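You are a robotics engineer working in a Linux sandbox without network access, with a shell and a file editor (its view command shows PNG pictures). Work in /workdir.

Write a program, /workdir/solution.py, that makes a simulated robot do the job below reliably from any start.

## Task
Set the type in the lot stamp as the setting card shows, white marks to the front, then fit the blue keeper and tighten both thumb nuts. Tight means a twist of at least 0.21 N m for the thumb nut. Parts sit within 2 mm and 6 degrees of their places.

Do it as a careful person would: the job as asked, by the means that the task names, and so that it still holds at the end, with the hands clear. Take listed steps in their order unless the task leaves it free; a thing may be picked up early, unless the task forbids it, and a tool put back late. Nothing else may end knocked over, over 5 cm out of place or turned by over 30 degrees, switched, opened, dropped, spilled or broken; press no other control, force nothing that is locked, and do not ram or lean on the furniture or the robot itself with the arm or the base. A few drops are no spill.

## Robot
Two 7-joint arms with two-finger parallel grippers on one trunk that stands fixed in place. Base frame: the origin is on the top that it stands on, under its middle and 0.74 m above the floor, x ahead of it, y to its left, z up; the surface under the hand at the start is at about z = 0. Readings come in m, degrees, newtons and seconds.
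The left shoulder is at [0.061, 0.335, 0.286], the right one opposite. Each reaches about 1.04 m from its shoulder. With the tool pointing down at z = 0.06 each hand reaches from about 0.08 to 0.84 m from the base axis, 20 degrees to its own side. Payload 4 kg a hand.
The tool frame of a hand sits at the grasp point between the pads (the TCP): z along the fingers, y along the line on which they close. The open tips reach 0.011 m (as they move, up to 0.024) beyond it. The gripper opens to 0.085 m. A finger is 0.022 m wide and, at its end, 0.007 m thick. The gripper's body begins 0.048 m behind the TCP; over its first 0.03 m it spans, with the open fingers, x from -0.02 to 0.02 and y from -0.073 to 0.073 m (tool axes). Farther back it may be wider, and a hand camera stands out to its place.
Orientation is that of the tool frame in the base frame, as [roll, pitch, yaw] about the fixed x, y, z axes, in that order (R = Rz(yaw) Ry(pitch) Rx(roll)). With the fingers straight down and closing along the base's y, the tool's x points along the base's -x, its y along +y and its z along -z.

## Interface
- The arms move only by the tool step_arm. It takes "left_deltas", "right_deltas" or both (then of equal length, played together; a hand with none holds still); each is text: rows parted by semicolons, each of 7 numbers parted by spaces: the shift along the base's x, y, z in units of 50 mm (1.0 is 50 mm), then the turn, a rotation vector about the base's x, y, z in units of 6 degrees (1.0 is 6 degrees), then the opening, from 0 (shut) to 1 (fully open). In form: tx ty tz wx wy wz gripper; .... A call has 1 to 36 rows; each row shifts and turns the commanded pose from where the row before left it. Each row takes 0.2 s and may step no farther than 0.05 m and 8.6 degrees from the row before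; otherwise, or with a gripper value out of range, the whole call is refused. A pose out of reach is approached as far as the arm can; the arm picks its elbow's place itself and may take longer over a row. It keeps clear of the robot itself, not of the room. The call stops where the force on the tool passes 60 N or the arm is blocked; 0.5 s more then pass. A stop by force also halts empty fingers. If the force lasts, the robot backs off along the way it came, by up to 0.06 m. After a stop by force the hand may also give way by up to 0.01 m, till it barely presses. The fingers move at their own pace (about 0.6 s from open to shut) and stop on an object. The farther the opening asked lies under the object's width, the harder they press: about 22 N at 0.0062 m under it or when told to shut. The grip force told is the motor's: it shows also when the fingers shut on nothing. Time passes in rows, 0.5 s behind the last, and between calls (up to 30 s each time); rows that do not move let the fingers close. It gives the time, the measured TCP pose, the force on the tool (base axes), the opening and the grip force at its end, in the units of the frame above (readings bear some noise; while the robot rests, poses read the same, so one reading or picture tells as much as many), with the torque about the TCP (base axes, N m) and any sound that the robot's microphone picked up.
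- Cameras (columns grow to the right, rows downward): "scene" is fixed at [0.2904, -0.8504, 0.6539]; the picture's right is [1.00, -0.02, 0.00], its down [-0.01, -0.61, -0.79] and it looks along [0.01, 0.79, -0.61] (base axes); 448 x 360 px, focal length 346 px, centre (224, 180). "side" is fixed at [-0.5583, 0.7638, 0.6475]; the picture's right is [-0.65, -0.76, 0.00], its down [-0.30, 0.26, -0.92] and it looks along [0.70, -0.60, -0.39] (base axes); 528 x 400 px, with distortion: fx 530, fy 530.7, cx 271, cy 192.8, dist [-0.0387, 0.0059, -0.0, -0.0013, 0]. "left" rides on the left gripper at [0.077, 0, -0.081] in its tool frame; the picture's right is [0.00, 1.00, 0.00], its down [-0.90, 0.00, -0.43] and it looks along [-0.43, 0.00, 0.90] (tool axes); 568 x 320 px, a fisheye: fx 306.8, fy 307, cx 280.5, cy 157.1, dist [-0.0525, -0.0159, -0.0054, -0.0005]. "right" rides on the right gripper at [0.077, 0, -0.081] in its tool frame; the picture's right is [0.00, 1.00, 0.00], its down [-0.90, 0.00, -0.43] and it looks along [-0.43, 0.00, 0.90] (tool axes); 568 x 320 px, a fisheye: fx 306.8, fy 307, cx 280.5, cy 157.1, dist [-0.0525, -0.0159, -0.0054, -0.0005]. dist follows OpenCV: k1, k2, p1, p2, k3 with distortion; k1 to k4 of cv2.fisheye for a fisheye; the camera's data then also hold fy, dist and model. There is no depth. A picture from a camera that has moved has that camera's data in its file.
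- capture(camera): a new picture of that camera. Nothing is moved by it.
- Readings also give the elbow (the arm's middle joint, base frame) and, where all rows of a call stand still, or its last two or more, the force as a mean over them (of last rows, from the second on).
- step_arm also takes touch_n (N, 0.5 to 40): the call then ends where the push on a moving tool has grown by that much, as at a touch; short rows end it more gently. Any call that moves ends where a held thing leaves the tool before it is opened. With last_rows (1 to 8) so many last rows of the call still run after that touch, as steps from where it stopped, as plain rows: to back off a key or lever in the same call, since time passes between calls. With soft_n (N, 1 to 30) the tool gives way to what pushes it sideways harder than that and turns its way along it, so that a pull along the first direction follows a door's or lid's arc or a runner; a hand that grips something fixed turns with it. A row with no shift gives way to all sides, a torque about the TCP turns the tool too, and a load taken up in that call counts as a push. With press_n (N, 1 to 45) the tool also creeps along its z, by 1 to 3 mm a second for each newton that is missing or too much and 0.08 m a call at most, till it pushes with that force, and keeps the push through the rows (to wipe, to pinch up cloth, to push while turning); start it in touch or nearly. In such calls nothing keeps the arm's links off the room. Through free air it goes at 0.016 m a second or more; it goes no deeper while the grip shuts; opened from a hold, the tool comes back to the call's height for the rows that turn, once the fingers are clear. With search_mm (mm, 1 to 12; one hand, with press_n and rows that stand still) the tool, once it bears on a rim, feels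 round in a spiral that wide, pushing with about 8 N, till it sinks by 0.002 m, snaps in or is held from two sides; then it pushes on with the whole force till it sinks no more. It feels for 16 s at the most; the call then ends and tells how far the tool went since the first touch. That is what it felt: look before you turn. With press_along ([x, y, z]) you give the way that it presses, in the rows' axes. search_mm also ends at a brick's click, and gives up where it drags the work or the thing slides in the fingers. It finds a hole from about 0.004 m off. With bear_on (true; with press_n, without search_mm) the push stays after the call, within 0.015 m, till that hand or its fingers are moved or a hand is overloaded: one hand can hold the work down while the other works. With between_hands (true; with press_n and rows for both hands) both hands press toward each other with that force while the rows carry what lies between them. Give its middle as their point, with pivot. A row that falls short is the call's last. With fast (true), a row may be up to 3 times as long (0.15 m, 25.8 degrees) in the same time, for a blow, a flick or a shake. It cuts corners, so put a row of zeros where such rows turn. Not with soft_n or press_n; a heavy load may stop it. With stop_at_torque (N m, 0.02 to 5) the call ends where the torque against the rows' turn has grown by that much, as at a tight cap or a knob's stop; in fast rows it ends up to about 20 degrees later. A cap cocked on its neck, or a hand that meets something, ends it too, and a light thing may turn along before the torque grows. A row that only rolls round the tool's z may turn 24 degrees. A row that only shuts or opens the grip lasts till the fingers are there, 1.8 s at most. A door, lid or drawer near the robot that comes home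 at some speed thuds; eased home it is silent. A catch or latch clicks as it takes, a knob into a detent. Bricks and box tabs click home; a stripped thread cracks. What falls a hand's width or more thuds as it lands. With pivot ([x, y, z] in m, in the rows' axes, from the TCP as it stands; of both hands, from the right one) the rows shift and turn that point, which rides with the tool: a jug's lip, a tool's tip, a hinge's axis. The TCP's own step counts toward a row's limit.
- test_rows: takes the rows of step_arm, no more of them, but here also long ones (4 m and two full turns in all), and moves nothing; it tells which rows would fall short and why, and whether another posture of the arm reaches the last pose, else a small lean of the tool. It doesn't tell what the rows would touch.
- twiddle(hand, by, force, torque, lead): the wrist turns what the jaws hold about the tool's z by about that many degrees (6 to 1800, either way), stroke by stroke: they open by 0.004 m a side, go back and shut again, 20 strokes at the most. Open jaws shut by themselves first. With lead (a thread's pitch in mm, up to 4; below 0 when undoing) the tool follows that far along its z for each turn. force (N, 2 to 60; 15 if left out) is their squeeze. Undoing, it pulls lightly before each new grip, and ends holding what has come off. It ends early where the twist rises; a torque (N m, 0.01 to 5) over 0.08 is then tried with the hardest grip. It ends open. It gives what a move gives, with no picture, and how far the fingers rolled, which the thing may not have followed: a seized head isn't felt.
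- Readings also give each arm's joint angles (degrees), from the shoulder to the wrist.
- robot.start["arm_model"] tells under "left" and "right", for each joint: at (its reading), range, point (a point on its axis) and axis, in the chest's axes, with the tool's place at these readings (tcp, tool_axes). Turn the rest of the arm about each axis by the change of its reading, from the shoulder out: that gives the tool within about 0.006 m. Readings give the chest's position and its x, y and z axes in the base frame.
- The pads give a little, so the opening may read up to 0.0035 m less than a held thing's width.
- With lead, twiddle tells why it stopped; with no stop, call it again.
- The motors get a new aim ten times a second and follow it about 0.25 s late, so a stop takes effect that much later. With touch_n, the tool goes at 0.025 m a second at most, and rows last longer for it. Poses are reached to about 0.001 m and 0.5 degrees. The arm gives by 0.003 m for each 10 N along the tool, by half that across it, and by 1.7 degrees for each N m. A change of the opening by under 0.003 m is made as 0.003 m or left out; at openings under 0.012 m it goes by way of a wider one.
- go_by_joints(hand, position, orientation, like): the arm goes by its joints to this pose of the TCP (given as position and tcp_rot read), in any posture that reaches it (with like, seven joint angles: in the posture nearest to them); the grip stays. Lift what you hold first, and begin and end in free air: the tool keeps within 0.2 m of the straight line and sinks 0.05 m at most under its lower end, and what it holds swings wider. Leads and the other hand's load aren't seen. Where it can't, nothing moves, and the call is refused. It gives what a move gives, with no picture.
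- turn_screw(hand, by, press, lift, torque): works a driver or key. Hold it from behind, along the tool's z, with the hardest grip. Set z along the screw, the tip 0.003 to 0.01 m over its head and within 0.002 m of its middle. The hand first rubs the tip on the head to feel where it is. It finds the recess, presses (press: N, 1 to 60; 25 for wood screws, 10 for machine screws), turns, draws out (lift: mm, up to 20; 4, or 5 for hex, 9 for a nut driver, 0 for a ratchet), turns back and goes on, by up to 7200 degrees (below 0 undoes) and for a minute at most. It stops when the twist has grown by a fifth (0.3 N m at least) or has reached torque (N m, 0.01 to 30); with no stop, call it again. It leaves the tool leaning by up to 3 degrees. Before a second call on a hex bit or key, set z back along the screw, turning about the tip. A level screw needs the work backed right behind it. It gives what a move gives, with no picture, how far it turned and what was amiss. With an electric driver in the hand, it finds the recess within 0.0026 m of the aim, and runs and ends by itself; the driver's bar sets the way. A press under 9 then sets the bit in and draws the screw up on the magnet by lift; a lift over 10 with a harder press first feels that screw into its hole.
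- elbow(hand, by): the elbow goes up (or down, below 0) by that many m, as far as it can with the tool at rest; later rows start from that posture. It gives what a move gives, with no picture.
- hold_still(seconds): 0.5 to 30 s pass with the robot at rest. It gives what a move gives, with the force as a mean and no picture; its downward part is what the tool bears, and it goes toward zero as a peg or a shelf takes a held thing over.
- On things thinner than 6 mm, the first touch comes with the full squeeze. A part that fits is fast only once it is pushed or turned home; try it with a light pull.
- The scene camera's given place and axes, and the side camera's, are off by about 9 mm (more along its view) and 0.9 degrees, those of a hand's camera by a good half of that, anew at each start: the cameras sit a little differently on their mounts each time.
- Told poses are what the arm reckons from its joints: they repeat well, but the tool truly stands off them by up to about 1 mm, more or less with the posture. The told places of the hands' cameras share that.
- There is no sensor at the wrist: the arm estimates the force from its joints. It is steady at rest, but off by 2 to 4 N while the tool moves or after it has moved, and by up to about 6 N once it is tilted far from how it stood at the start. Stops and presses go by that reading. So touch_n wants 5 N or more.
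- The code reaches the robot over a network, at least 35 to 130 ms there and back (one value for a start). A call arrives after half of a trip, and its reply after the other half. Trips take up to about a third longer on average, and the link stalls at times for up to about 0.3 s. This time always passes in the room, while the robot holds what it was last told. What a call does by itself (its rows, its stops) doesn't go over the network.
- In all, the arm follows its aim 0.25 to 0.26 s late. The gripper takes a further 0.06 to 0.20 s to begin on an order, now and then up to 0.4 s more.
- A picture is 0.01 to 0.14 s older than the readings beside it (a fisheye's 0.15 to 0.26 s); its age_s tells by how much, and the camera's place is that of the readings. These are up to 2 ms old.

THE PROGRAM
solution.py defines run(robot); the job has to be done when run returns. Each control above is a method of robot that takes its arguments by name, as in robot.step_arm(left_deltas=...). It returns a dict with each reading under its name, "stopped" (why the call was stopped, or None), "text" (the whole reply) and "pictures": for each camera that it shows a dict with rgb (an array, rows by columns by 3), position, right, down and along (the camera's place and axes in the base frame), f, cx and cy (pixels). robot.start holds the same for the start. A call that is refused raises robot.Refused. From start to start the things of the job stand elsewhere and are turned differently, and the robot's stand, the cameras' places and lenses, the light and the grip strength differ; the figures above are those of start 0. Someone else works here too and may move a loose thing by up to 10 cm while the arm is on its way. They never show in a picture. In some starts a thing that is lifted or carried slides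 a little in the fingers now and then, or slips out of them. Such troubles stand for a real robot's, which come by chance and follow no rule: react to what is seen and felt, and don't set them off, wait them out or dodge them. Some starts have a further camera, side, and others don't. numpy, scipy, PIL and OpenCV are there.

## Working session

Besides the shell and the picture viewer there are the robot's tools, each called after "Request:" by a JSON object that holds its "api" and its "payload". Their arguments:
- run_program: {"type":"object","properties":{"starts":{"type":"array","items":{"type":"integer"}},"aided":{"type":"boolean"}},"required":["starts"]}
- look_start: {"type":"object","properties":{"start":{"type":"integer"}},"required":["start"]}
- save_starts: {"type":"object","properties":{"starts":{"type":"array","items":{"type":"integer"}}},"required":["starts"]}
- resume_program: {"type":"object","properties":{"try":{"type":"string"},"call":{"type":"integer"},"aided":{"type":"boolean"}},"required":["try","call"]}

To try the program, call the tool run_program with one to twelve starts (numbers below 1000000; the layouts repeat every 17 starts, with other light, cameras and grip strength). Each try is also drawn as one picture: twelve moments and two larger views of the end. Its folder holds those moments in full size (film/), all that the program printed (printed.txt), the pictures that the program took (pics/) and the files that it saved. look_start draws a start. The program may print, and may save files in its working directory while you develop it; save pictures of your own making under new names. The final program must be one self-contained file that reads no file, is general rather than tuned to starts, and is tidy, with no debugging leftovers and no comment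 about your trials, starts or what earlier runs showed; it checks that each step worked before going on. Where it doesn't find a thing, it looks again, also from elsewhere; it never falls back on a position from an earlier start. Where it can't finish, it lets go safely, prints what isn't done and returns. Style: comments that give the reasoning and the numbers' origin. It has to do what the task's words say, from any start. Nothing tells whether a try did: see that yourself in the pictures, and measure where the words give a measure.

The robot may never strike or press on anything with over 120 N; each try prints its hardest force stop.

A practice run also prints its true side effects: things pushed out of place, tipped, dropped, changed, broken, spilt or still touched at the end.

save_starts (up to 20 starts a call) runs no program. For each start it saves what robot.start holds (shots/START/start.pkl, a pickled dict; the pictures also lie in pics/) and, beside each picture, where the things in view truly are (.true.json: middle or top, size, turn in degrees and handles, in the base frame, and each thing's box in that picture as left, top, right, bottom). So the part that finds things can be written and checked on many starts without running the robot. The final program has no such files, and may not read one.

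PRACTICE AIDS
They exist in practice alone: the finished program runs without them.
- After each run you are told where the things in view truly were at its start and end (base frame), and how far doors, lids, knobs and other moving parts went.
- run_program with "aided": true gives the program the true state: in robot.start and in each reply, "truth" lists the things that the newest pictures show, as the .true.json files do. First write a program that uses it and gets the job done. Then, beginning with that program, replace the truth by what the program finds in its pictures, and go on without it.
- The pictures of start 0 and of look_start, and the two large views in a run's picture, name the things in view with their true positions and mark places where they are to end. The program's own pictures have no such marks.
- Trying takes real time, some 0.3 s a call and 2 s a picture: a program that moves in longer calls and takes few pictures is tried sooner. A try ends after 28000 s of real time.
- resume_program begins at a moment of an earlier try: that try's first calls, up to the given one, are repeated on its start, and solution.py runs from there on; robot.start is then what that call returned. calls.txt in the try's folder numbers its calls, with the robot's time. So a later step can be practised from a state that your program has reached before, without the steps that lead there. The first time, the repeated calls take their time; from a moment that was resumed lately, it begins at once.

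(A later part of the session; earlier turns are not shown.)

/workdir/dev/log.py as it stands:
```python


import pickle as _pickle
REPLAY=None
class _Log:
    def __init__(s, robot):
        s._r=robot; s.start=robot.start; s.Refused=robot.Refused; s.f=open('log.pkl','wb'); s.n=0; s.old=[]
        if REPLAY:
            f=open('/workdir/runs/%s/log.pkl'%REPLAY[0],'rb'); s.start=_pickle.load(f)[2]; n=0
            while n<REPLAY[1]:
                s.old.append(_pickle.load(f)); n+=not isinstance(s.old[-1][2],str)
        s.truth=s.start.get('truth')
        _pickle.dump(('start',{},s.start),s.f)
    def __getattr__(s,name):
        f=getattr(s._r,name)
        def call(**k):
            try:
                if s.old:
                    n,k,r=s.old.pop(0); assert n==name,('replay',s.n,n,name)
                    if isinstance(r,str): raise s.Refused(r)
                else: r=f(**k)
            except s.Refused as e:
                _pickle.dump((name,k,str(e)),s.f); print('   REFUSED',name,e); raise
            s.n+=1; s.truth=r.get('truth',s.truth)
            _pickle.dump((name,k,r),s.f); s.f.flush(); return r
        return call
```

View /workdir/m.png

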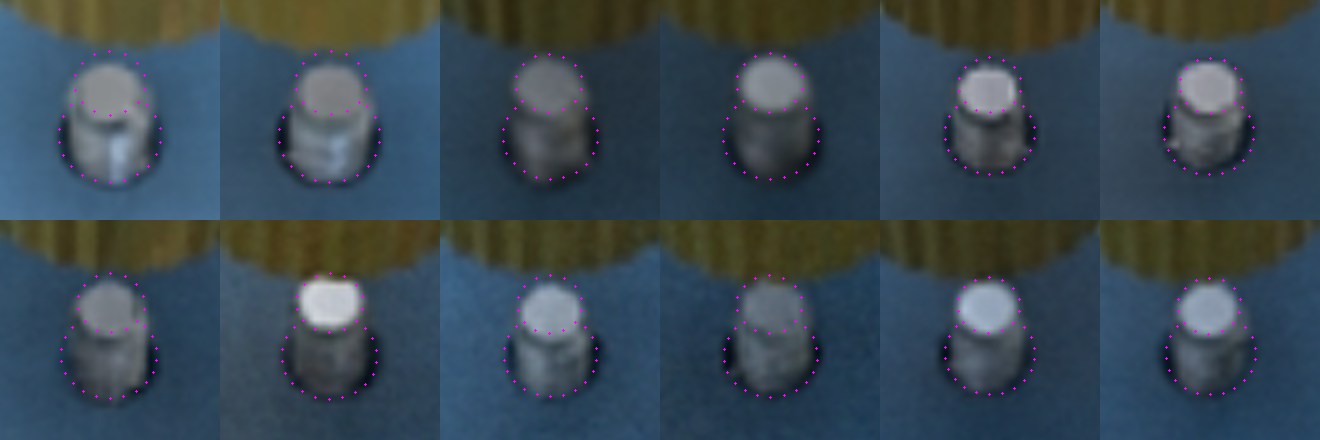

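```bash
cd /workdir && ls && wc -l src/*.py && cat build.sh
```

```text
build.sh
d1.txt
d2.txt
data.py
dev
drops.py
dry.py
dump.py
dump2.py
e.py
ed.py
fitchase.py
geo.py
he_left0.npy
kin.py
lay.py
lg.py
lg2.py
lib0.py
m.png
m1.py
m2.png
m2.py
mock.py
pics
replay.py
runs
shots
show.py
sol.py
sol_keep.py
solution.py
src
src_bak1
start0
t1.py
t10.py
t11.py
t12.py
t13.py
t14.py
t15.py
t16.py
t17.py
t18.py
t19.py
t2.py
t20.py
t21.py
t22.py
t23.py
t24.py
t25.py
t3.py
t4.py
t5.py
t6.py
t7.py
t8.py
t9.py
tr.py
    16 src/00_head.py
   344 src/10_geometry.py
   522 src/20_vision.py
   361 src/30_arm.py
    87 src/40_room.py
   324 src/50_survey.py
   195 src/60_grasp.py
   468 src/70_job.py
  2317 total
#!/bin/bash
cd /workdir; cat src/*.py > solution.py
if [ -n "$1" ]; then cat dev/log.py "$@" >> solution.py; fi
cat src/*.py > sol.py
python3 -c "import ast;ast.parse(open('solution.py').read())"
```

```bash
cd /workdir && cat src/00_head.py src/10*.py
```

```text
"""Set the lot stamp: type and spacers as the card shows, then keeper and thumb nuts."""

import collections
import functools
import heapq
import itertools

import cv2
import numpy as np
from numpy.linalg import norm
from scipy.optimize import linear_sum_assignment
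from scipy.spatial.transform import Rotation


class Trouble(Exception):
    """A step did not work; the caller may try another way."""


# --------------------------------------------------------------------------
# Poses: 4 x 4 matrices, lengths in metres, angles in degrees
# --------------------------------------------------------------------------

X, Y, Z = np.eye(3)


def pose(position=(0, 0, 0), rotation=np.eye(3)):
    result = np.eye(4)
    result[:3, :3], result[:3, 3] = rotation, position
    return result


def shift(x=0.0, y=0.0, z=0.0):
    return pose((x, y, z))


def rotation_of(vector):
    return cv2.Rodrigues(np.asarray(vector, float))[0]


def turn(axis, degrees):
    return pose(rotation=rotation_of(np.radians(degrees) * np.asarray(axis, float)))


def nudge(six):
    """The pose made of a shift and a rotation vector (radians)."""
    return pose(six[:3], rotation_of(six[3:6]))


def inverse(frame):
    return pose(-frame[:3, 3] @ frame[:3, :3], frame[:3, :3].T)


def carry(frame, points):
    """Points given in a frame, expressed in that frame's parent."""
    return np.asarray(points, float) @ frame[:3, :3].T + frame[:3, 3]


def difference(start, end):
    """Shift and rotation vector, in the parent's axes, that lead from start to end."""
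    spin = Rotation.from_matrix(end[:3, :3] @ start[:3, :3].T).as_rotvec()
    return end[:3, 3] - start[:3, 3], spin


def advance(start, move, spin):
    return pose(start[:3, 3] + move, rotation_of(spin) @ start[:3, :3])


def between(start, end, stride, swing):
    """Poses on the straight way to end, at most stride metres and swing degrees apart."""
    move, spin = difference(start, end)
    count = int(np.ceil(max(norm(move) / stride, np.degrees(norm(spin)) / swing, 1e-6)))
    return [advance(start, move * k / count, spin * k / count) for k in range(1, count + 1)]


def levelled(frame, z=0.0):
    """The upright pose at height z with this frame's place and heading."""
    return flat(*frame[:2, 3], heading(frame), z)


def at_height(frame, z):
    return shift(z=z - frame[2, 3]) @ frame


def heading(frame):
    return np.degrees(np.arctan2(frame[1, 0], frame[0, 0]))


def lean(frame):
    """Angle between a frame's z and the vertical."""
    return np.degrees(np.arccos(np.clip(frame[2, 2], -1, 1)))


def flat(x, y, yaw=0.0, z=0.0):
    return shift(x, y, z) @ turn(Z, yaw)


def apart(one, other):
    """The distance between two frames as seen from above."""
    return norm(one[:2, 3] - other[:2, 3])


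# Turns an upright frame into a tool that points down, its camera on the +x side.
DOWN = turn(X, 180)


class Shape:
    """A rigid thing: solids that collide and hide, and edges that pictures show."""

    def __init__(self, boxes=(), posts=(), lines=(), rings=(), spacing=0.003):
        """boxes: (low corner, high corner); posts: upright cylinders (x, y, radius,
        bottom, top); lines: (end, end); rings: level circles (x, y, z, radius)."""
        self.boxes = [(np.array(low, float), np.array(high, float)) for low, high in boxes]
        self.posts = list(posts)
        points, tangents = [np.zeros((0, 3))], [np.zeros((0, 3))]
        for a, b in lines:
            a, b = np.array(a, float), np.array(b, float)
            length = norm(b - a)
            # Stay off the corners, where two edges blur into one another.
            end = min(0.0015 / length, 0.5)
            steps = np.linspace(end, 1 - end, max(1, round(length / spacing)))
            points.append(a + steps[:, None] * (b - a))
            tangents.append(np.tile((b - a) / length, (len(steps), 1)))
        for x, y, z, radius in rings:
            angle = np.linspace(0, 2 * np.pi, max(12, round(6.3 * radius / spacing)), False)
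            cos, sin = np.cos(angle), np.sin(angle)
            points.append(np.column_stack([x + radius * cos, y + radius * sin, z + 0 * cos]))
            tangents.append(np.column_stack([-sin, cos, 0 * cos]))
        self.points, self.tangents = np.vstack(points), np.vstack(tangents)
        self.hulls = self.solids()
        self.corners = np.vstack(self.hulls)
        self.middle = (self.corners.min(0) + self.corners.max(0)) / 2
        self.radius = norm(self.corners - self.middle, axis=1).max()

    def core(self):
        """Points that lie over 2.5 mm deep inside the solids."""
        low, high = self.corners.min(0) + 0.003, self.corners.max(0) - 0.003
        grid = np.array(list(itertools.product(*map(np.arange, low, high, [0.0035] * 3))))
        return grid[self.distance(grid) < -0.0025]

    def span(self, frame):
        """The lowest and the highest level that the shape reaches at frame."""
        levels = carry(frame, self.corners)[:, 2]
        return levels.min(), levels.max()

    def distance(self, points):
        """Signed distance of points (own frame) from the solids."""
        best = np.full(points.shape[:-1], np.inf)
        gaps = [np.maximum(low - points, points - high) for low, high in self.boxes]
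        for x, y, radius, bottom, top in self.posts:
            outward = np.hypot(points[..., 0] - x, points[..., 1] - y) - radius
            upward = np.maximum(bottom - points[..., 2], points[..., 2] - top)
            gaps.append(np.stack([outward, upward], -1))
        for gap in gaps:
            outside = norm(np.maximum(gap, 0), axis=-1)
            best = np.minimum(best, outside + np.minimum(gap.max(-1), 0))
        return best

    def hides(self, eye, points, grow):
        """Which points (own frame) lie behind the solids, grown by so much, seen from eye."""
        ray = points - eye + 1e-12
        hidden = np.zeros(len(points), bool)
        for low, high in self.boxes:
            a, b = (low - grow - eye) / ray, (high + grow - eye) / ray
            enter, leave = np.minimum(a, b).max(1), np.maximum(a, b).min(1)
            hidden |= (enter < leave) & (enter < 1) & (leave > 0)
        for x, y, radius, bottom, top in self.posts:
            offset = eye[:2] - (x, y)
            square = (ray[:, :2] ** 2).sum(1)
            middle = -(ray[:, :2] @ offset) / square
            half = np.sqrt(np.maximum(
                middle ** 2 - (offset @ offset - (radius + grow) ** 2) / square, 0))
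            a, b = (bottom - grow - eye[2]) / ray[:, 2], (top + grow - eye[2]) / ray[:, 2]
            enter = np.maximum(middle - half, np.minimum(a, b))
            leave = np.minimum(middle + half, np.maximum(a, b))
            hidden |= (enter < leave) & (enter < 1) & (leave > 0)
        return hidden

    def solids(self):
        """For each solid, points whose convex hull it is."""
        circle = np.linspace(0, 2 * np.pi, 16, False)
        return ([np.array(list(itertools.product(*zip(low, high)))) for low, high in self.boxes]
                + [np.array([(x + radius * np.cos(a), y + radius * np.sin(a), z)
                             for a in circle for z in (bottom, top)])
                   for x, y, radius, bottom, top in self.posts])


def block(length, width, bottom, top, x=0.0, y=0.0):
    return (x - length / 2, y - width / 2, bottom), (x + length / 2, y + width / 2, top)


def rectangle(length, width, z, x=0.0, y=0.0):
    corners = [(x + a * length / 2, y + b * width / 2, z)
               for a, b in ((-1, -1), (1, -1), (1, 1), (-1, 1))]
    return list(zip(corners, corners[1:] + corners[:1]))


def uprights(length, width, bottom, top):
    return [((x, y, bottom), (x, y, top))
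            for x in (-length / 2, length / 2) for y in (-width / 2, width / 2)]


# --------------------------------------------------------------------------
# The parts. Their sizes were measured by fitting these outlines to hand-camera
# pictures. Each frame has its origin under the part's middle, x along the row
# of type from pocket 1 to pocket 12, y to the back and z up.
# --------------------------------------------------------------------------

CHASE_TOP, BOSS_TOP, STUD_TOP, POCKET_FLOOR = 0.0326, 0.046, 0.066, 0.020
POCKETS = (np.arange(12) - 5.5) * 0.017
STUDS = (-0.122, 0.122)
CHASE_SOLIDS = dict(
    boxes=[block(0.280, 0.056, 0, CHASE_TOP)],
    posts=[post for x in STUDS
           for post in ((x, 0, 0.0125, 0, BOSS_TOP), (x, 0, 0.004, 0, STUD_TOP))])
CHASE_OUTLINE = Shape(**CHASE_SOLIDS, lines=rectangle(0.280, 0.056, CHASE_TOP), spacing=0.004)
FULL_CHASE = Shape(**CHASE_SOLIDS, lines=rectangle(0.280, 0.056, CHASE_TOP),
                   rings=[(x, 0, *ring) for x in STUDS
                          for ring in ((BOSS_TOP, 0.0125), (STUD_TOP, 0.004))])
CHASE = Shape(
    **CHASE_SOLIDS,
    lines=rectangle(0.280, 0.056, CHASE_TOP)
    + [line for x in POCKETS for line in rectangle(0.0148, 0.0208, CHASE_TOP, x)],
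    rings=[(x, 0, BOSS_TOP, 0.0125) for x in STUDS])

SHANK = (0.014, 0.020, 0.026)       # of type and spacers: along the row, across it, height
HEAD_WIDTH = 0.015


def slug(height):
    """A piece of type or a spacer: a shank with two shoulders and a narrower head."""
    thick, wide, shoulder = SHANK
    half = [(wide / 2, 0), (wide / 2, shoulder), (HEAD_WIDTH / 2, shoulder),
            (HEAD_WIDTH / 2, height)]
    profile = half + [(-y, z) for y, z in half[::-1]]
    lines = [((-thick / 2, y, z), (thick / 2, y, z)) for y, z in profile]
    lines += [((x, *a), (x, *b)) for a, b in zip(profile, profile[1:] + profile[:1])
              for x in (-thick / 2, thick / 2)]
    return Shape([block(thick, wide, 0, shoulder), block(thick, HEAD_WIDTH, 0, height)],
                 lines=lines, spacing=0.0015)


TYPE_HEIGHT, SPACER_HEIGHT = 0.038, 0.034
TYPE, SPACER = slug(TYPE_HEIGHT), slug(SPACER_HEIGHT)

HOLDER_FLOOR, HOLDER_TOP = 0.008, 0.016
HOLDER_SEATS = (np.arange(5) - 2) * 0.042
HOLDER = Shape([block(0.206, 0.040, 0, HOLDER_TOP)], spacing=0.004,
               lines=rectangle(0.206, 0.040, HOLDER_TOP) + rectangle(0.206, 0.040, 0))

KEEPER_WIDTH, KEEPER_THICK = 0.044, 0.008
KEEPER_TOP = BOSS_TOP + KEEPER_THICK


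def plate(bottom):
    """The keeper: a bar with a slot for the heads of the type and a hole for each stud."""
    top = bottom + KEEPER_THICK
    return Shape([block(0.276, 0.0135, bottom, top, y=y) for y in (-0.01525, 0.01525)]
                 + [block(0.0345, KEEPER_WIDTH, bottom, top, x=x) for x in (-0.12075, 0.12075)],
                 lines=[line for z in (bottom, top) for line
                        in rectangle(0.276, KEEPER_WIDTH, z) + rectangle(0.207, 0.017, z)],
                 rings=[(x, 0, top, 0.0052) for x in STUDS])


KEEPER, COVERED_CHASE = plate(0), plate(BOSS_TOP)

# What shows of a stud once the keeper is on: its end, and the hole that it comes out of.
STUD_END = Shape(posts=[(0, 0, 0.004, KEEPER_TOP, STUD_TOP - 0.0004),
                        (0, 0, 0.005, KEEPER_TOP, KEEPER_TOP)])

NUT_WIDTH, NUT_HEIGHT = 0.028, 0.016
NUT = Shape(posts=[(0, 0, NUT_WIDTH / 2, 0, NUT_HEIGHT)], spacing=0.002,
            rings=[(0, 0, z, r) for z in (0, NUT_HEIGHT) for r in (0.0134, 0.0049)])

# The heights at which a part can rest flat: bench, holder, chase and the tops of set type.
LEVELS = np.array([0, HOLDER_FLOOR, HOLDER_TOP, POCKET_FLOOR, CHASE_TOP, BOSS_TOP,
                   KEEPER_TOP, POCKET_FLOOR + TYPE_HEIGHT + 0.001])

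# The card leans back by 30 degrees. Its frame has its origin in the middle of the lower
# edge, y up the sheet and z out of it; the solid takes in the prop behind it.
CARD_STANCE = shift(z=0.0057) @ turn(X, 60)
CELLS, CELL_SIZE = (np.arange(12) - 5.5) * 0.0327, (0.0305, 0.044)
FRONT_ROW, MIRRORED_ROW = 0.081, 0.177
CARD = Shape([block(0.420, 0.306, -0.17, 0, y=0.147)], spacing=0.008,
             lines=rectangle(0.420, 0.300, 0, y=0.150)
             + rectangle(0.390, CELL_SIZE[1], 0, y=FRONT_ROW)
             + rectangle(0.390, CELL_SIZE[1], 0, y=MIRRORED_ROW))


class Thing:
    """A shape at a pose in the base frame."""

    def __init__(self, shape, frame, name=""):
        self.shape, self.frame, self.name = shape, frame, name
        self.glyph = None       # of a piece of type: its sign, as the card prints it,
        self.face = None        # its face, as seen between the fingers,
        self.tumbled = False    # and whether its front has yet to be found
        self.set_aside = False  # whether it has been put on a free spot for a better grasp

    @property
    def middle(self):
        return carry(self.frame, self.shape.middle)

    def distance(self, points):
        return self.shape.distance(carry(inverse(self.frame), points))

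    def hides(self, eye, points, grow):
        back = inverse(self.frame)
        return self.shape.hides(carry(back, eye), carry(back, points), grow)


# --------------------------------------------------------------------------
# The gripper, in its tool frame
# --------------------------------------------------------------------------

FULL_OPENING = 0.085


def tip_reach(opening):
    """How far the fingertips reach past the TCP: 11 mm when open, 24 mm when shut,
    on the arc of a 62 mm link."""
    return 0.024 - 0.062 + np.sqrt(0.062 ** 2 - (opening / 2 - 0.0045) ** 2)


def finger_boxes(opening):
    """Pad, finger back and linkage on either side, as (low corner, high corner)."""
    tip, gap = tip_reach(opening), opening / 2
    one_side = [((-0.011, gap, tip - 0.038), (0.011, gap + 0.007, tip)),
                ((-0.008, gap + 0.004, tip - 0.040), (0.008, gap + 0.014, tip - 0.012)),
                ((-0.018, gap, -0.060), (0.018, gap + 0.036, tip - 0.034))]
    return one_side + [((low[0], -high[1], low[2]), (high[0], -low[1], high[2]))
                       for low, high in one_side]


def box_points(low, high, spacing):
    """Points all over a box's surface."""
    axes = [np.linspace(a, b, int(np.ceil((b - a) / spacing)) + 1) for a, b in zip(low, high)]
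    grid = np.array(list(itertools.product(*axes)))
    return grid[(np.isclose(grid, low) | np.isclose(grid, high)).any(1)]


# The rest of the hand, as the side camera shows it, with about 5 mm to spare: knuckle
# housing, camera block, cable block, the wrist's own camera and the wrist.
HAND_BODY = np.vstack(
    [box_points(low, high, 0.013) for low, high in (
        ((-0.025, -0.065, -0.080), (0.025, 0.065, -0.045)),
        ((0.050, -0.025, -0.122), (0.107, 0.025, -0.072)),
        ((-0.063, -0.020, -0.125), (-0.040, 0.020, -0.070)),
        ((0.040, -0.050, -0.175), (0.085, 0.050, -0.135)))]
    + [[(0.048 * np.cos(a), 0.048 * np.sin(a), z) for a in np.linspace(0, 2 * np.pi, 20, False)]
       for z in np.r_[-0.31:-0.2:0.03, -0.19:-0.07:0.014]])


@functools.lru_cache
def hand_points(opening):
    """Points over the whole hand; close together on the pads, which work in tight places."""
    boxes = finger_boxes(opening)
    return np.vstack([box_points(low, high, spacing)
                      for (low, high), spacing in zip(boxes, (0.0056, 0.008, 0.013) * 2)]
                     + [HAND_BODY])
```

```bash
cd /workdir && cat src/20*.py
```

```text
# --------------------------------------------------------------------------
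# Pictures and outline fitting
# --------------------------------------------------------------------------

# Colours as log(red / green) + i log(blue / green), less the same for the bench's mat:
# that takes out both the light's strength and the camera's cast. Medians over many pictures.
GREY, WOOD, BRASS, BLUE = 0.18 + 0.14j, 0.39 - 0.09j, 0.38 - 0.52j, -0.15 + 0.32j
COLOURS = {TYPE: GREY, SPACER: BRASS, NUT: BRASS, KEEPER: BLUE}


def camera_pose(picture):
    axes = np.column_stack([picture["right"], picture["down"], picture["along"]])
    left, _, right = np.linalg.svd(axes)
    return pose(picture["position"], left @ right)


class View:
    """One picture of a hand camera, with the state of that hand."""

    def __init__(self, picture, arm, opening):
        self.rgb = np.asarray(picture["rgb"], np.float32)
        self.arm, self.opening = arm, opening
        self.told = camera_pose(picture)
        self.tool = self.told @ inverse(arm.mount)
        self.focal = np.array([picture["f"], picture.get("fy", picture["f"])])
        self.centre = np.array([picture["cx"], picture["cy"]])
        self.warp = np.r_[np.asarray(picture["dist"])[3::-1], 1.0]
        self.clear = self.clear_pixels()
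        red, green, blue = cv2.split(np.log(cv2.GaussianBlur(self.rgb, (0, 0), 0.8) + 4))
        tint = red - green + 1j * (blue - green)
        # The mat is the bright one of the green things; the wall behind it is a dark green.
        mat = (tint.real < -0.12) & (tint.imag < -0.02) & (self.clear > 0)
        mat = mat & (green > np.percentile(green[mat], 80) - 0.5) if mat.any() else self.clear > 0
        self.tint = tint - np.median(tint.real[mat]) - 1j * np.median(tint.imag[mat])
        self.light = green - np.median(green[mat])

    @property
    def camera(self):
        return self.told @ self.arm.mount_error

    @property
    def eye(self):
        return self.camera[:3, 3]

    def project(self, points, camera=None):
        """Pixels of points in the base frame, by OpenCV's fisheye model."""
        local = carry(inverse(self.camera if camera is None else camera), points)
        radius = np.hypot(local[..., 0], local[..., 1]) + 1e-12
        # Beyond 80 degrees the model's polynomial would fold back into the picture.
        angle = np.minimum(np.arctan2(radius, local[..., 2]), 1.4)
        scale = angle * np.polyval(self.warp, angle ** 2) / radius
        return self.centre + self.focal * local[..., :2] * scale[..., None]

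    def rays(self, pixels):
        """Unit directions in the base frame of pixels."""
        offset = (np.asarray(pixels, float) - self.centre) / self.focal
        radius = norm(offset, axis=-1) + 1e-12
        angle = radius
        for _ in range(8):
            angle = np.minimum(radius / np.polyval(self.warp, angle ** 2), 1.4)
        local = np.concatenate([offset * (np.sin(angle) / radius)[..., None],
                                np.cos(angle)[..., None]], -1)
        return local @ self.camera[:3, :3].T

    def on_level(self, pixels, z):
        """Where the pixels' rays meet the level plane at height z."""
        rays = self.rays(pixels)
        return self.eye + rays * ((z - self.eye[2]) / np.minimum(rays[..., 2], -1e-3))[..., None]

    def clear_pixels(self):
        """1 where the picture shows the room: not the fingers, the rim or the dark corners."""
        rows, columns = self.rgb.shape[:2]
        mask = np.zeros((rows, columns), np.float32)
        cv2.circle(mask, (round(self.centre[0]), round(self.centre[1])), 290, 1, -1)
        mask[:3], mask[-3:], mask[:, :3], mask[:, -3:] = 0, 0, 0, 0
        grow = self.arm.mount_doubt
        for low, high in finger_boxes(self.opening):
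            corners = Shape([(np.array(low) - grow, np.array(high) + grow)]).corners
            pixels = self.project(carry(self.tool, corners)).round().astype(np.int32)
            cv2.fillConvexPoly(mask, cv2.convexHull(pixels), 0)
        return mask

    def shows(self, colour):
        """For each pixel, from -1 if it is not of that colour to 1 if it is; 0 if hidden."""
        ratio = self.tint / colour
        # Brass and wood lie 40 degrees of hue apart; paper, steel and type all count as grey.
        share = np.clip(1.2 * ratio.real, 0, 1) * (
            np.abs(np.angle(ratio)) < np.radians(30 if colour == GREY else 20))
        return ((2 * share - 1) * self.clear).astype(np.float32)

    def sees(self, points, others=()):
        """Which points are in the clear part of the picture and behind none of the others."""
        seen = sample(self.clear, self.project(points), cv2.INTER_NEAREST) > 0
        for other in others:
            seen &= ~other.hides(self.eye, points, 0.0008)
        return seen

    def paint(self, points, image=None):
        return sample(self.rgb if image is None else image, self.project(points))


def sample(image, pixels, method=cv2.INTER_LINEAR):
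    """An image's values at an array of (column, row) pixels; 0 outside it."""
    pixels = np.asarray(pixels, np.float32)
    count = pixels.size // 2
    # OpenCV takes a map of at most 32767 rows and columns.
    table = np.zeros((count // 1024 + 1, 1024, 2), np.float32)
    table.reshape(-1, 2)[:count] = pixels.reshape(-1, 2)
    values = cv2.remap(image, table, None, method)
    values = values.reshape(-1, *image.shape[2:])[:count]
    return values.reshape(*pixels.shape[:-1], *image.shape[2:])


class Edges:
    """The edges of a thing as found in one view, within reach pixels of where they should be."""

    def __init__(self, view, shape, frame, reach, others=()):
        points = carry(frame, shape.points)
        seen = view.sees(points, others)
        seen &= ~Thing(shape, frame).hides(view.eye, points, -0.0001)
        points, tangents = points[seen], shape.tangents[seen] @ frame[:3, :3].T
        pixels = view.project(points)
        along = view.project(points + 1e-4 * tangents) - pixels
        along /= norm(along, axis=1, keepdims=True) + 1e-12
        normal = np.column_stack([-along[:, 1], along[:, 0]])

        # The colour profile across each edge, averaged over 4 px along it against the grain.
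        steps = np.arange(-reach - 1, reach + 1.01, 0.25)
        across = pixels[:, None] + steps[None, :, None] * normal[:, None]
        profile = np.mean([sample(view.rgb, across + k * along[:, None], cv2.INTER_CUBIC)
                           for k in (-1.5, -0.5, 0.5, 1.5)], 0)
        slope, steps = norm(profile[:, 4:] - profile[:, :-4], axis=2), steps[2:-2]
        peaks = np.zeros_like(slope)
        peaks[:, 1:-1] = (slope[:, 1:-1] >= slope[:, :-2]) & (slope[:, 1:-1] > slope[:, 2:])
        # The strongest step wins, with a leaning to the nearer ones.
        merit = slope * peaks * np.exp(-0.5 * (steps / (0.8 * reach)) ** 2)
        index, best = np.arange(len(points)), np.clip(merit.argmax(1), 1, len(steps) - 2)
        before, top, after = (slope[index, best + k] for k in (-1, 0, 1))
        vertex = np.clip(0.5 * (before - after) / (before - 2 * top + after - 1e-9), -1, 1)
        offset = steps[best] + 0.25 * vertex
        found = (top > 7) & (peaks[index, best] > 0)    # grain makes steps of up to 7 levels

        self.view, self.expected = view, len(points)
        self.points, self.normal = shape.points[seen][found], normal[found]
        self.pixels = pixels[found] + offset[found, None] * self.normal

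    def errors(self, frame, camera=None):
        pixels = self.view.project(carry(frame, self.points), camera)
        return ((pixels - self.pixels) * self.normal).sum(1)


def adjust(errors, values, spread, scale):
    """Robust least squares. spread is each value's prior deviation from 0 (0 keeps it fixed);
    errors much above scale pixels count as wrong matches."""
    values, spread = np.array(values, float), np.asarray(spread, float)
    free = np.flatnonzero(spread > 0)
    for _ in range(4):
        base = errors(values)
        slopes = np.column_stack([(errors(values + 1e-6 * np.eye(len(values))[k]) - base) / 1e-6
                                  for k in free])
        weighted = slopes.T / (1 + (base / scale) ** 2)
        prior = 1 / spread[free] ** 2
        values[free] -= np.linalg.solve(weighted @ slopes + np.diag(prior),
                                        weighted @ base + prior * values[free])
    return values


def loose(x=0.0, y=0.0, z=0.0, roll=0.0, pitch=0.0, yaw=0.0):
    """How far a pose may be off, along and about three axes (metres, degrees)."""
    return np.r_[x, y, z, np.radians([roll, pitch, yaw])]


def support_of(errors, found):
    """The share of the visible edge points that lie within a pixel of an edge in the pictures."""
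    return (np.abs(errors) < 1).sum() / max(sum(edges.expected for edges in found), 20)


def fit(shape, frame, views, spread, reaches=(4, 2.5, 1.5, 1.5), others=(), pivot=None):
    """Move a shape onto its edges in the views, about a pivot (a pose; its own frame if left
    out). Gives the new frame and its support."""
    pivot = frame if pivot is None else pivot
    local, change = inverse(pivot) @ frame, np.zeros(6)
    for reach in reaches:
        found = [Edges(view, shape, pivot @ nudge(change) @ local, reach, others)
                 for view in views]

        def errors(values):
            moved = pivot @ nudge(values) @ local
            return np.concatenate([edges.errors(moved) for edges in found])

        change = adjust(errors, change, spread, reach / 4)
    return pivot @ nudge(change) @ local, support_of(errors(change), found)


def calibrate(arm, chase, views):
    """Find how the arm's camera truly sits on its mount, together with the chase's pose,
    from views of the chase from several sides. Gives that pose and the fit's support."""
    # The mount is told to about 5 mm and half a degree; twice that leaves it free.
    spread = np.r_[loose(0.010, 0.010, 0.015, 1, 1, 1), loose(0.02, 0.02, 0.0002, 0, 0, 5)]
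    stages = [(CHASE_OUTLINE, 10), (CHASE_OUTLINE, 5), (CHASE, 3), (CHASE, 2), (CHASE, 1.5)]

    def errors(values):
        return np.concatenate([edges.errors(chase @ nudge(values[6:]),
                                            edges.view.told @ nudge(values)) for edges in found])

    # From over half a pocket off the fit settles on the wrong pockets, so it gets nine starts.
    results = []
    for offset in itertools.product((0, -0.008, 0.008), (0, -0.008, 0.008), [0]):
        drift = np.mean([view.told[:3, :3] @ offset for view in views], 0) @ chase[:3, :3]
        values = np.r_[offset, 0, 0, 0, drift[:2], 0, 0, 0, 0]
        for shape, reach in stages:
            arm.mount_error = nudge(values)
            found = [Edges(view, shape, chase @ nudge(values[6:]), reach) for view in views]
            values = adjust(errors, values, spread, reach / 4)
        results.append((support_of(errors(values), found), values))
    support, values = max(results, key=lambda result: result[0])
    arm.mount_error = nudge(values)
    return chase @ nudge(values[6:]), support


def find_bars(views, colour, size, level, yaws=range(0, 180, 3), open_back=False):
    """Flat rectangles of a colour and size (length, width) at a level, the clearest first,
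    as (contrast, frame); contrast is 1 for a whole one with other colours all round it.
    With open_back the colour may go on behind the rectangle."""
    cell, rim = 0.004, 0.016
    (length, width), origin = size, np.array([-0.2, -0.9])
    grid = origin + cell * np.stack(np.meshgrid(np.arange(300), np.arange(450)), -1)
    points = np.dstack([grid, np.full(grid.shape[:2], level)])
    total, weight = 0, 0.1
    for view in views:
        # Steep, near views are sharper, and less is hidden in them.
        trust = norm(points - view.eye, axis=2) ** -4
        total = total + trust * view.paint(points, view.shows(colour))
        weight = weight + trust * view.paint(points, view.clear)
    plan = (total / weight).astype(np.float32)

    steps = cell * np.arange(-round(length / cell / 2) - 8, round(length / cell / 2) + 9)
    offsets = steps[None] + 1j * steps[:, None]
    contrasts = []
    for yaw in yaws:
        local = offsets * np.exp(-1j * np.radians(yaw))
        outside = np.maximum(np.abs(local.real) - length / 2, np.abs(local.imag) - width / 2)
        inside = np.clip(0.5 - outside / cell, 0, 1)
        ring = (outside > cell) & (outside < rim + cell) & ((local.imag < 0) | (not open_back))
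        contrasts.append(cv2.filter2D(plan, -1, inside / inside.sum() - ring / ring.sum()) / 2)
    best, angle = np.max(contrasts, 0), np.argmax(contrasts, 0)
    bars = []
    while best.max() > 0.3 and len(bars) < 6:
        peak = np.unravel_index(best.argmax(), best.shape)
        bars.append((best[peak], flat(*grid[peak], yaws[angle[peak]])))
        local = np.abs(carry(inverse(bars[-1][1]), points))
        best[(local[..., 0] < 0.8 * length) & (local[..., 1] < width)] = 0
    return bars


def appearance(view, shape, known):
    """For each pixel, from 0 to 1, how much it looks like a part of this shape that is none of
    the known ones."""
    image = np.maximum(view.shows(COLOURS[shape]), 0)
    if shape is TYPE:
        # Steel is as grey, but type is always darker than what it lies on, once its white
        # signs are taken out: they are up to 3 mm or 5 px wide.
        dark = -cv2.morphologyEx(view.light, cv2.MORPH_OPEN, np.ones((5, 5)))
        image = np.clip(0.6 * dark + 0.4 * np.maximum(image, dark - 0.5), 0, 1) * view.clear
    for thing in known:
        if COLOURS.get(thing.shape) == COLOURS[shape]:
            outline = cv2.convexHull(view.project(carry(thing.frame, thing.shape.corners))
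                                     .round().astype(np.int32))
            cv2.fillConvexPoly(image, outline, 0)
            cv2.polylines(image, [outline], True, 0, 2)
    return image


def short_things(view, image):
    """An image without what is over 70 mm long, like the bench's edge: no small part is."""
    half = int(0.035 * view.focal[0] / view.eye[2])
    long = np.zeros_like(image)
    for angle in np.radians(range(0, 180, 12)):
        end = np.round(half * np.array([np.cos(angle), np.sin(angle)])).astype(int)
        stick = cv2.line(np.zeros((2 * half + 1,) * 2, np.uint8), half - end, half + end, 1)
        long = np.maximum(long, cv2.dilate(cv2.erode(image, stick), stick[::-1, ::-1]))
    return image - long


def blobs(views, images, points, others):
    """At each point, how clearly the images show a patch of a small part's size there."""
    total, count = 0, 0.4
    for view, image in zip(views, images):
        scale = view.focal[0] / view.eye[2]
        fine, coarse = (cv2.GaussianBlur(image, (0, 0), size * scale) for size in (0.005, 0.014))
        trust = view.sees(points, others) * (view.eye[2] / norm(points - view.eye, axis=1)) ** 2
        total, count = total + trust * view.paint(points, fine - coarse), count + trust
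    return total / count


def lattice(middle, reach, step, levels):
    steps = np.arange(-reach, reach + step / 2, step)
    return np.stack(np.meshgrid(middle[0] + steps, middle[1] + steps, levels), -1).reshape(-1, 3)


def match(shape, frame, moves, views, images):
    """For the shape at frame shifted by each of the moves, by how much the images are
    stronger within its silhouette than just outside, times the root of its area (in metres):
    a silhouette that is too large then does as badly as one that is too small."""
    cover = 0
    middle = carry(frame, shape.middle)
    for view, image in zip(views, images):
        scale = view.focal[0] / norm(middle - view.eye)
        centre, places = view.project(middle), view.project(middle + moves)
        half = int(1.3 * scale * shape.radius) + 7
        margin = int(np.abs(places - centre).max()) + 2
        stencil = np.zeros((2 * half + 1,) * 2, np.float32)
        for hull in shape.hulls:
            pixels = (view.project(carry(frame, hull)) - centre + half) * 16
            cv2.fillConvexPoly(stencil, cv2.convexHull(pixels.astype(np.int32)), 1, shift=4)
        ring = cv2.dilate(stencil, np.ones((9, 9))) - stencil
        stencil = (stencil / stencil.sum() - ring / ring.sum()) * np.sqrt(stencil.sum())
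        window = cv2.getRectSubPix(image, (2 * (half + margin) + 1,) * 2, tuple(centre))
        overlap = cv2.matchTemplate(window, stencil, cv2.TM_CCORR)
        cover = cover + sample(overlap, places - centre + margin) / scale / len(views)
    return cover


def stances(shape):
    """The turns in which a part may come to rest, and whether it then needs a prop."""
    if shape is KEEPER:
        # One end on a stud tilts it by 14 degrees; its heading is roughly known.
        return [(turn(Z, yaw) @ turn(Y, pitch) @ turn(X, roll), bool(pitch or roll))
                for yaw in (-4, -2, 0, 2, 4) for pitch in range(-16, 17, 4)
                for roll in range(-60, 61, 15)]
    if shape is NUT:
        attitudes = [(0, X, 0), *itertools.product((20, 40, 65, 90), [X], range(0, 360, 30))]
    else:
        attitudes = [*itertools.product((0, 180), [X], range(0, 180, 15)), *itertools.product(
            (15, 35, 55, 72, 90, 108, 130, 155), (X, Y), range(0, 360, 15))]
    return [(turn(Z, yaw) @ turn(axis, tilt), tilt % 90 > 0) for tilt, axis, yaw in attitudes]


def is_sunk(part, known):
    """Whether a part would be inside another thing. Chase and holders are open down the middle."""
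    for thing in known:
        local = carry(inverse(thing.frame) @ part.frame, part.shape.core)
        solid = (np.abs(local[:, 1]) > SHANK[1] / 2) | (thing.shape not in (CHASE, HOLDER))
        if (solid & (thing.shape.distance(local) < 0)).any():
            return True
    return False


def recognise(shapes, place, views, known):
    """The part near a place (a pose) that best explains the views; how clearly it stands out
    in them (0 to 1); and the support of its outline."""
    images = [appearance(view, shapes[0], known) for view in views]
    reach = 0.03 if KEEPER in shapes else 0.01
    if KEEPER not in shapes:
        points = lattice(place[:2, 3], 0.024, 0.003, np.arange(0.006, 0.08, 0.003))
        place = pose(points[blobs(views, images, points, ()).argmax()])
    trials = {False: [], True: []}
    for shape in shapes:
        for attitude, propped in stances(shape):
            frame = place @ attitude @ shift(*-shape.middle)
            bottom = shape.span(frame)[0]
            # Unpropped, it lies on one of the level tops that there are.
            heights = reach * np.linspace(-1.2, 1.2, 13) if propped else LEVELS - bottom
            heights = heights[(np.abs(heights) < 2 * reach) & (heights > -bottom - 0.002)]
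            if not len(heights):
                continue
            moves = lattice((0, 0), reach, reach / 10, heights)
            cover = match(shape, frame, moves, views, images)
            for height in [moves[cover.argmax(), 2]] if propped else heights:
                best = np.where(moves[:, 2] == height, cover, -1).argmax()
                trials[propped].append((cover[best], Thing(shape, pose(moves[best]) @ frame)))
    results = []
    for propped, found in trials.items():
        spread = loose(0.004, 0.004, 0.003, 10, 10, 10) if propped else loose(0.004, 0.004, yaw=10)
        parts = (part for _, part in sorted(found, key=lambda trial: -trial[0]))
        for part in itertools.islice((part for part in parts if not is_sunk(part, known)), 12):
            part.frame, support = fit(part.shape, part.frame, views, spread, others=known,
                                      pivot=pose(part.middle))
            # The small parts show about as much as a square of 25 mm.
            cover = match(part.shape, part.frame, np.zeros((1, 3)), views, images)[0] / 0.025
            results.append((part, cover, support, propped))
    most = max([0.1] + [result[1] for result in results])
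    # A propped pose has more freedom to fit by chance, so it must do clearly better.
    return max(results, key=lambda r: 2 * r[1] / most + r[2] - 0.12 * r[3],
               default=(None, 0, 0))[:3]


PRINT_STEP = 0.00025    # what a pixel measures in a straightened picture of a face
# Where a piece of type bears its white mark and its mirrored face; z points out of each.
MARK, FACE = shift(0, -SHANK[1] / 2, 0.019) @ turn(X, 90), shift(z=TYPE_HEIGHT + 0.001)


def straighten(view, face, width, height, step=PRINT_STEP, image=None):
    """A flat face (a frame, z out of it) as seen from straight in front."""
    across, up = (step * (np.arange(n) - (n - 1) / 2) for n in (round(width / step),
                                                                round(height / step)))
    grid = np.stack(np.meshgrid(across, -up, [0]), -1)[:, :, 0]
    return view.paint(carry(face, grid), image)


def card_glyph(view, cell):
    """The white sign in one of the card's cells, cut to its bounds; None for a spacer's cell."""
    size = (CELL_SIZE[0] - 0.004, CELL_SIZE[1] - 0.008, 0.0004)
    if straighten(view, cell, *size, view.shows(BRASS)).mean() > 0:
        return None
    grey = straighten(view, cell, *size).mean(2)
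    dark, bright = np.percentile(grey, (20, 98))
    grey = np.clip((grey - dark) / (bright - dark + 1e-6), 0, 1).astype(np.float32)
    count, labels, stats, _ = cv2.connectedComponentsWithStats((grey > 0.5).astype(np.uint8))
    if count < 2:
        raise Trouble("a cell of the card is blank")
    x, y, width, height, _ = stats[1 + stats[1:, 4].argmax()]
    return grey[y:y + height, x:x + width]


def faces(view, face, others=()):
    """How squarely a view shows a face of 10 mm; 0 if that is edge on, turned away or hidden."""
    ray = view.eye - face[:3, 3]
    square = ray @ face[:3, 2] / norm(ray)
    rim = carry(face, lattice((0, 0), 0.005, 0.005, [0.001]))
    return square if square > 0.27 and view.sees(rim, others).all() else 0


def print_match(view, face, sign, height):
    """How well a face shows a sign of that height, -1 to 1. Fonts differ in width."""
    patch, scores = straighten(view, face, 0.0155, 0.017).mean(2).astype(np.float32), []
    for stretch in (0.8, 0.9, 1.0, 1.1):
        rows = round(height / PRINT_STEP)
        columns = min(round(stretch * rows * sign.shape[1] / sign.shape[0]), 48)
        template = np.zeros((56, 50), np.float32)
        top, left = (56 - rows) // 2, (50 - columns) // 2
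        template[top:top + rows, left:left + columns] = cv2.resize(sign, (columns, rows))
        template = cv2.GaussianBlur(template, (0, 0), 1.5)
        scores.append(cv2.matchTemplate(patch, template, cv2.TM_CCOEFF_NORMED).max())
    return max(scores)


def resemblance(glyph, frame, views):
    """How well a piece of type at frame shows a sign, -1 to 1. Its mirrored face is seen
    better, but the mark is in the card's own font, so the two count alike."""
    means = []
    for face, sign, height in (frame @ MARK, glyph, 0.0100), (frame @ FACE, glyph[:, ::-1], 0.0117):
        seen = [view for view in views if faces(view, face)]
        weights = [(faces(view, face) / norm(view.eye - face[:3, 3])) ** 2 for view in seen]
        if seen:
            means.append(np.average([print_match(view, face, sign, height) for view in seen],
                                    weights=weights))
    return np.mean(means or 0)


def marking(frame, views, others):
    """Above 0 if a piece of type has its white mark where frame says, below 0 if on the other
    side, 0 if neither side shows. The face cannot tell: some signs look alike both ways."""
    evidence = 0
    for view, way in itertools.product(views, (1, -1)):
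        side = frame @ turn(Z, 90 - 90 * way) @ MARK
        light = straighten(view, side, 0.009, 0.010, image=view.light)
        # In log brightness a mark stands out by 0.65 to 1.25, the grain of a back by under 0.25.
        contrast = np.ptp(np.percentile(light, (10, 95)))
        evidence += way * faces(view, side, others) * np.clip(contrast - 0.45, -0.25, 0.25)
    return evidence


def face_of(view, frame, length=0.012, width=0.013):
    return straighten(view, frame @ FACE, length, width, image=view.light)


def follow_face(face, frame, view):
    """Where a piece of type is that should be at frame, by an earlier picture of its face;
    and how well that matches, up to 1."""
    for _ in range(2):
        scores = cv2.matchTemplate(face_of(view, frame, 0.032, 0.017), face, cv2.TM_CCOEFF_NORMED)
        row, column = np.unravel_index(scores.argmax(), scores.shape) - np.add(scores.shape, -1) / 2
        move = frame[:3, :3] @ (column, -row, 0) * PRINT_STEP
        # In a slanting view a slide downward looks like a shift towards the camera. Parts slide
        # the way their weight pulls, so a marked shift that way is taken for a slide.
        ray = (frame @ FACE)[:3, 3] + move - view.eye
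        along = ray * -(move[:2] @ ray[:2]) / (ray[:2] @ ray[:2])
        frame = pose(move + along * (along[2] < -0.0009)) @ frame
    return frame, scores.max()


def find_stud(view, frame):
    """How far a stud is from where a frame under it says; None if that is over 7 mm.
    Its whole outline against the blue keeper counts, since its top may look like its side."""
    moves = lattice((0, 0), 0.007, 0.00025, [0])
    # The nut in the fingers comes right up to the stud in the picture, and must not count.
    brass = cv2.dilate(view.shows(BRASS), np.ones((3, 3))) > 0
    steel = np.clip(1 - (view.tint / BLUE).real, 0, 1) * ~brass
    cover = match(STUD_END, frame, moves, [view], [steel.astype(np.float32)])
    # It shows as much as a square of 4 to 6 mm would, the keeper's edges under 3 mm.
    return moves[cover.argmax()] if cover.max() > 0.0033 else None


def darkness(frame, views, others):
    """How dark the flanks of a piece of type at frame are: 1 for black, 0 for the mat's
    brightness. In a picture they have under a third of that, an empty pocket over half."""
    flank = [(SHANK[0] / 2 + 0.0002, y, z) for y in (-0.005, 0, 0.005)
             for z in np.arange(0.003, 0.036, 0.004)]
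    light = [np.zeros(0)]
    for view, way in itertools.product(views, (0, 180)):
        side = frame @ turn(Z, way)
        ray = view.eye - side[:3, 3]
        if ray @ side[:3, 0] > 0.25 * norm(ray):
            points = carry(side, flank)
            light.append(view.paint(points, view.light)[view.sees(points, others)])
    light = np.concatenate(light)
    return 1 - np.exp(np.median(light)) if len(light) > 5 else 1


def likeness(part, frame, views, others=()):
    """How clearly the views show the part at frame, up to 1: standing type by its sign, the
    rest by colour."""
    if part.shape is TYPE and lean(frame) < 25 and not part.tumbled:
        return min(resemblance(part.glyph, frame, views), darkness(frame, views, others))
    points = carry(frame, part.shape.core)
    shares = np.concatenate([
        view.paint(points, appearance(view, part.shape, ()))[view.sees(points, others)]
        for view in views])
    return shares.sum() / max(len(shares), 1)
```

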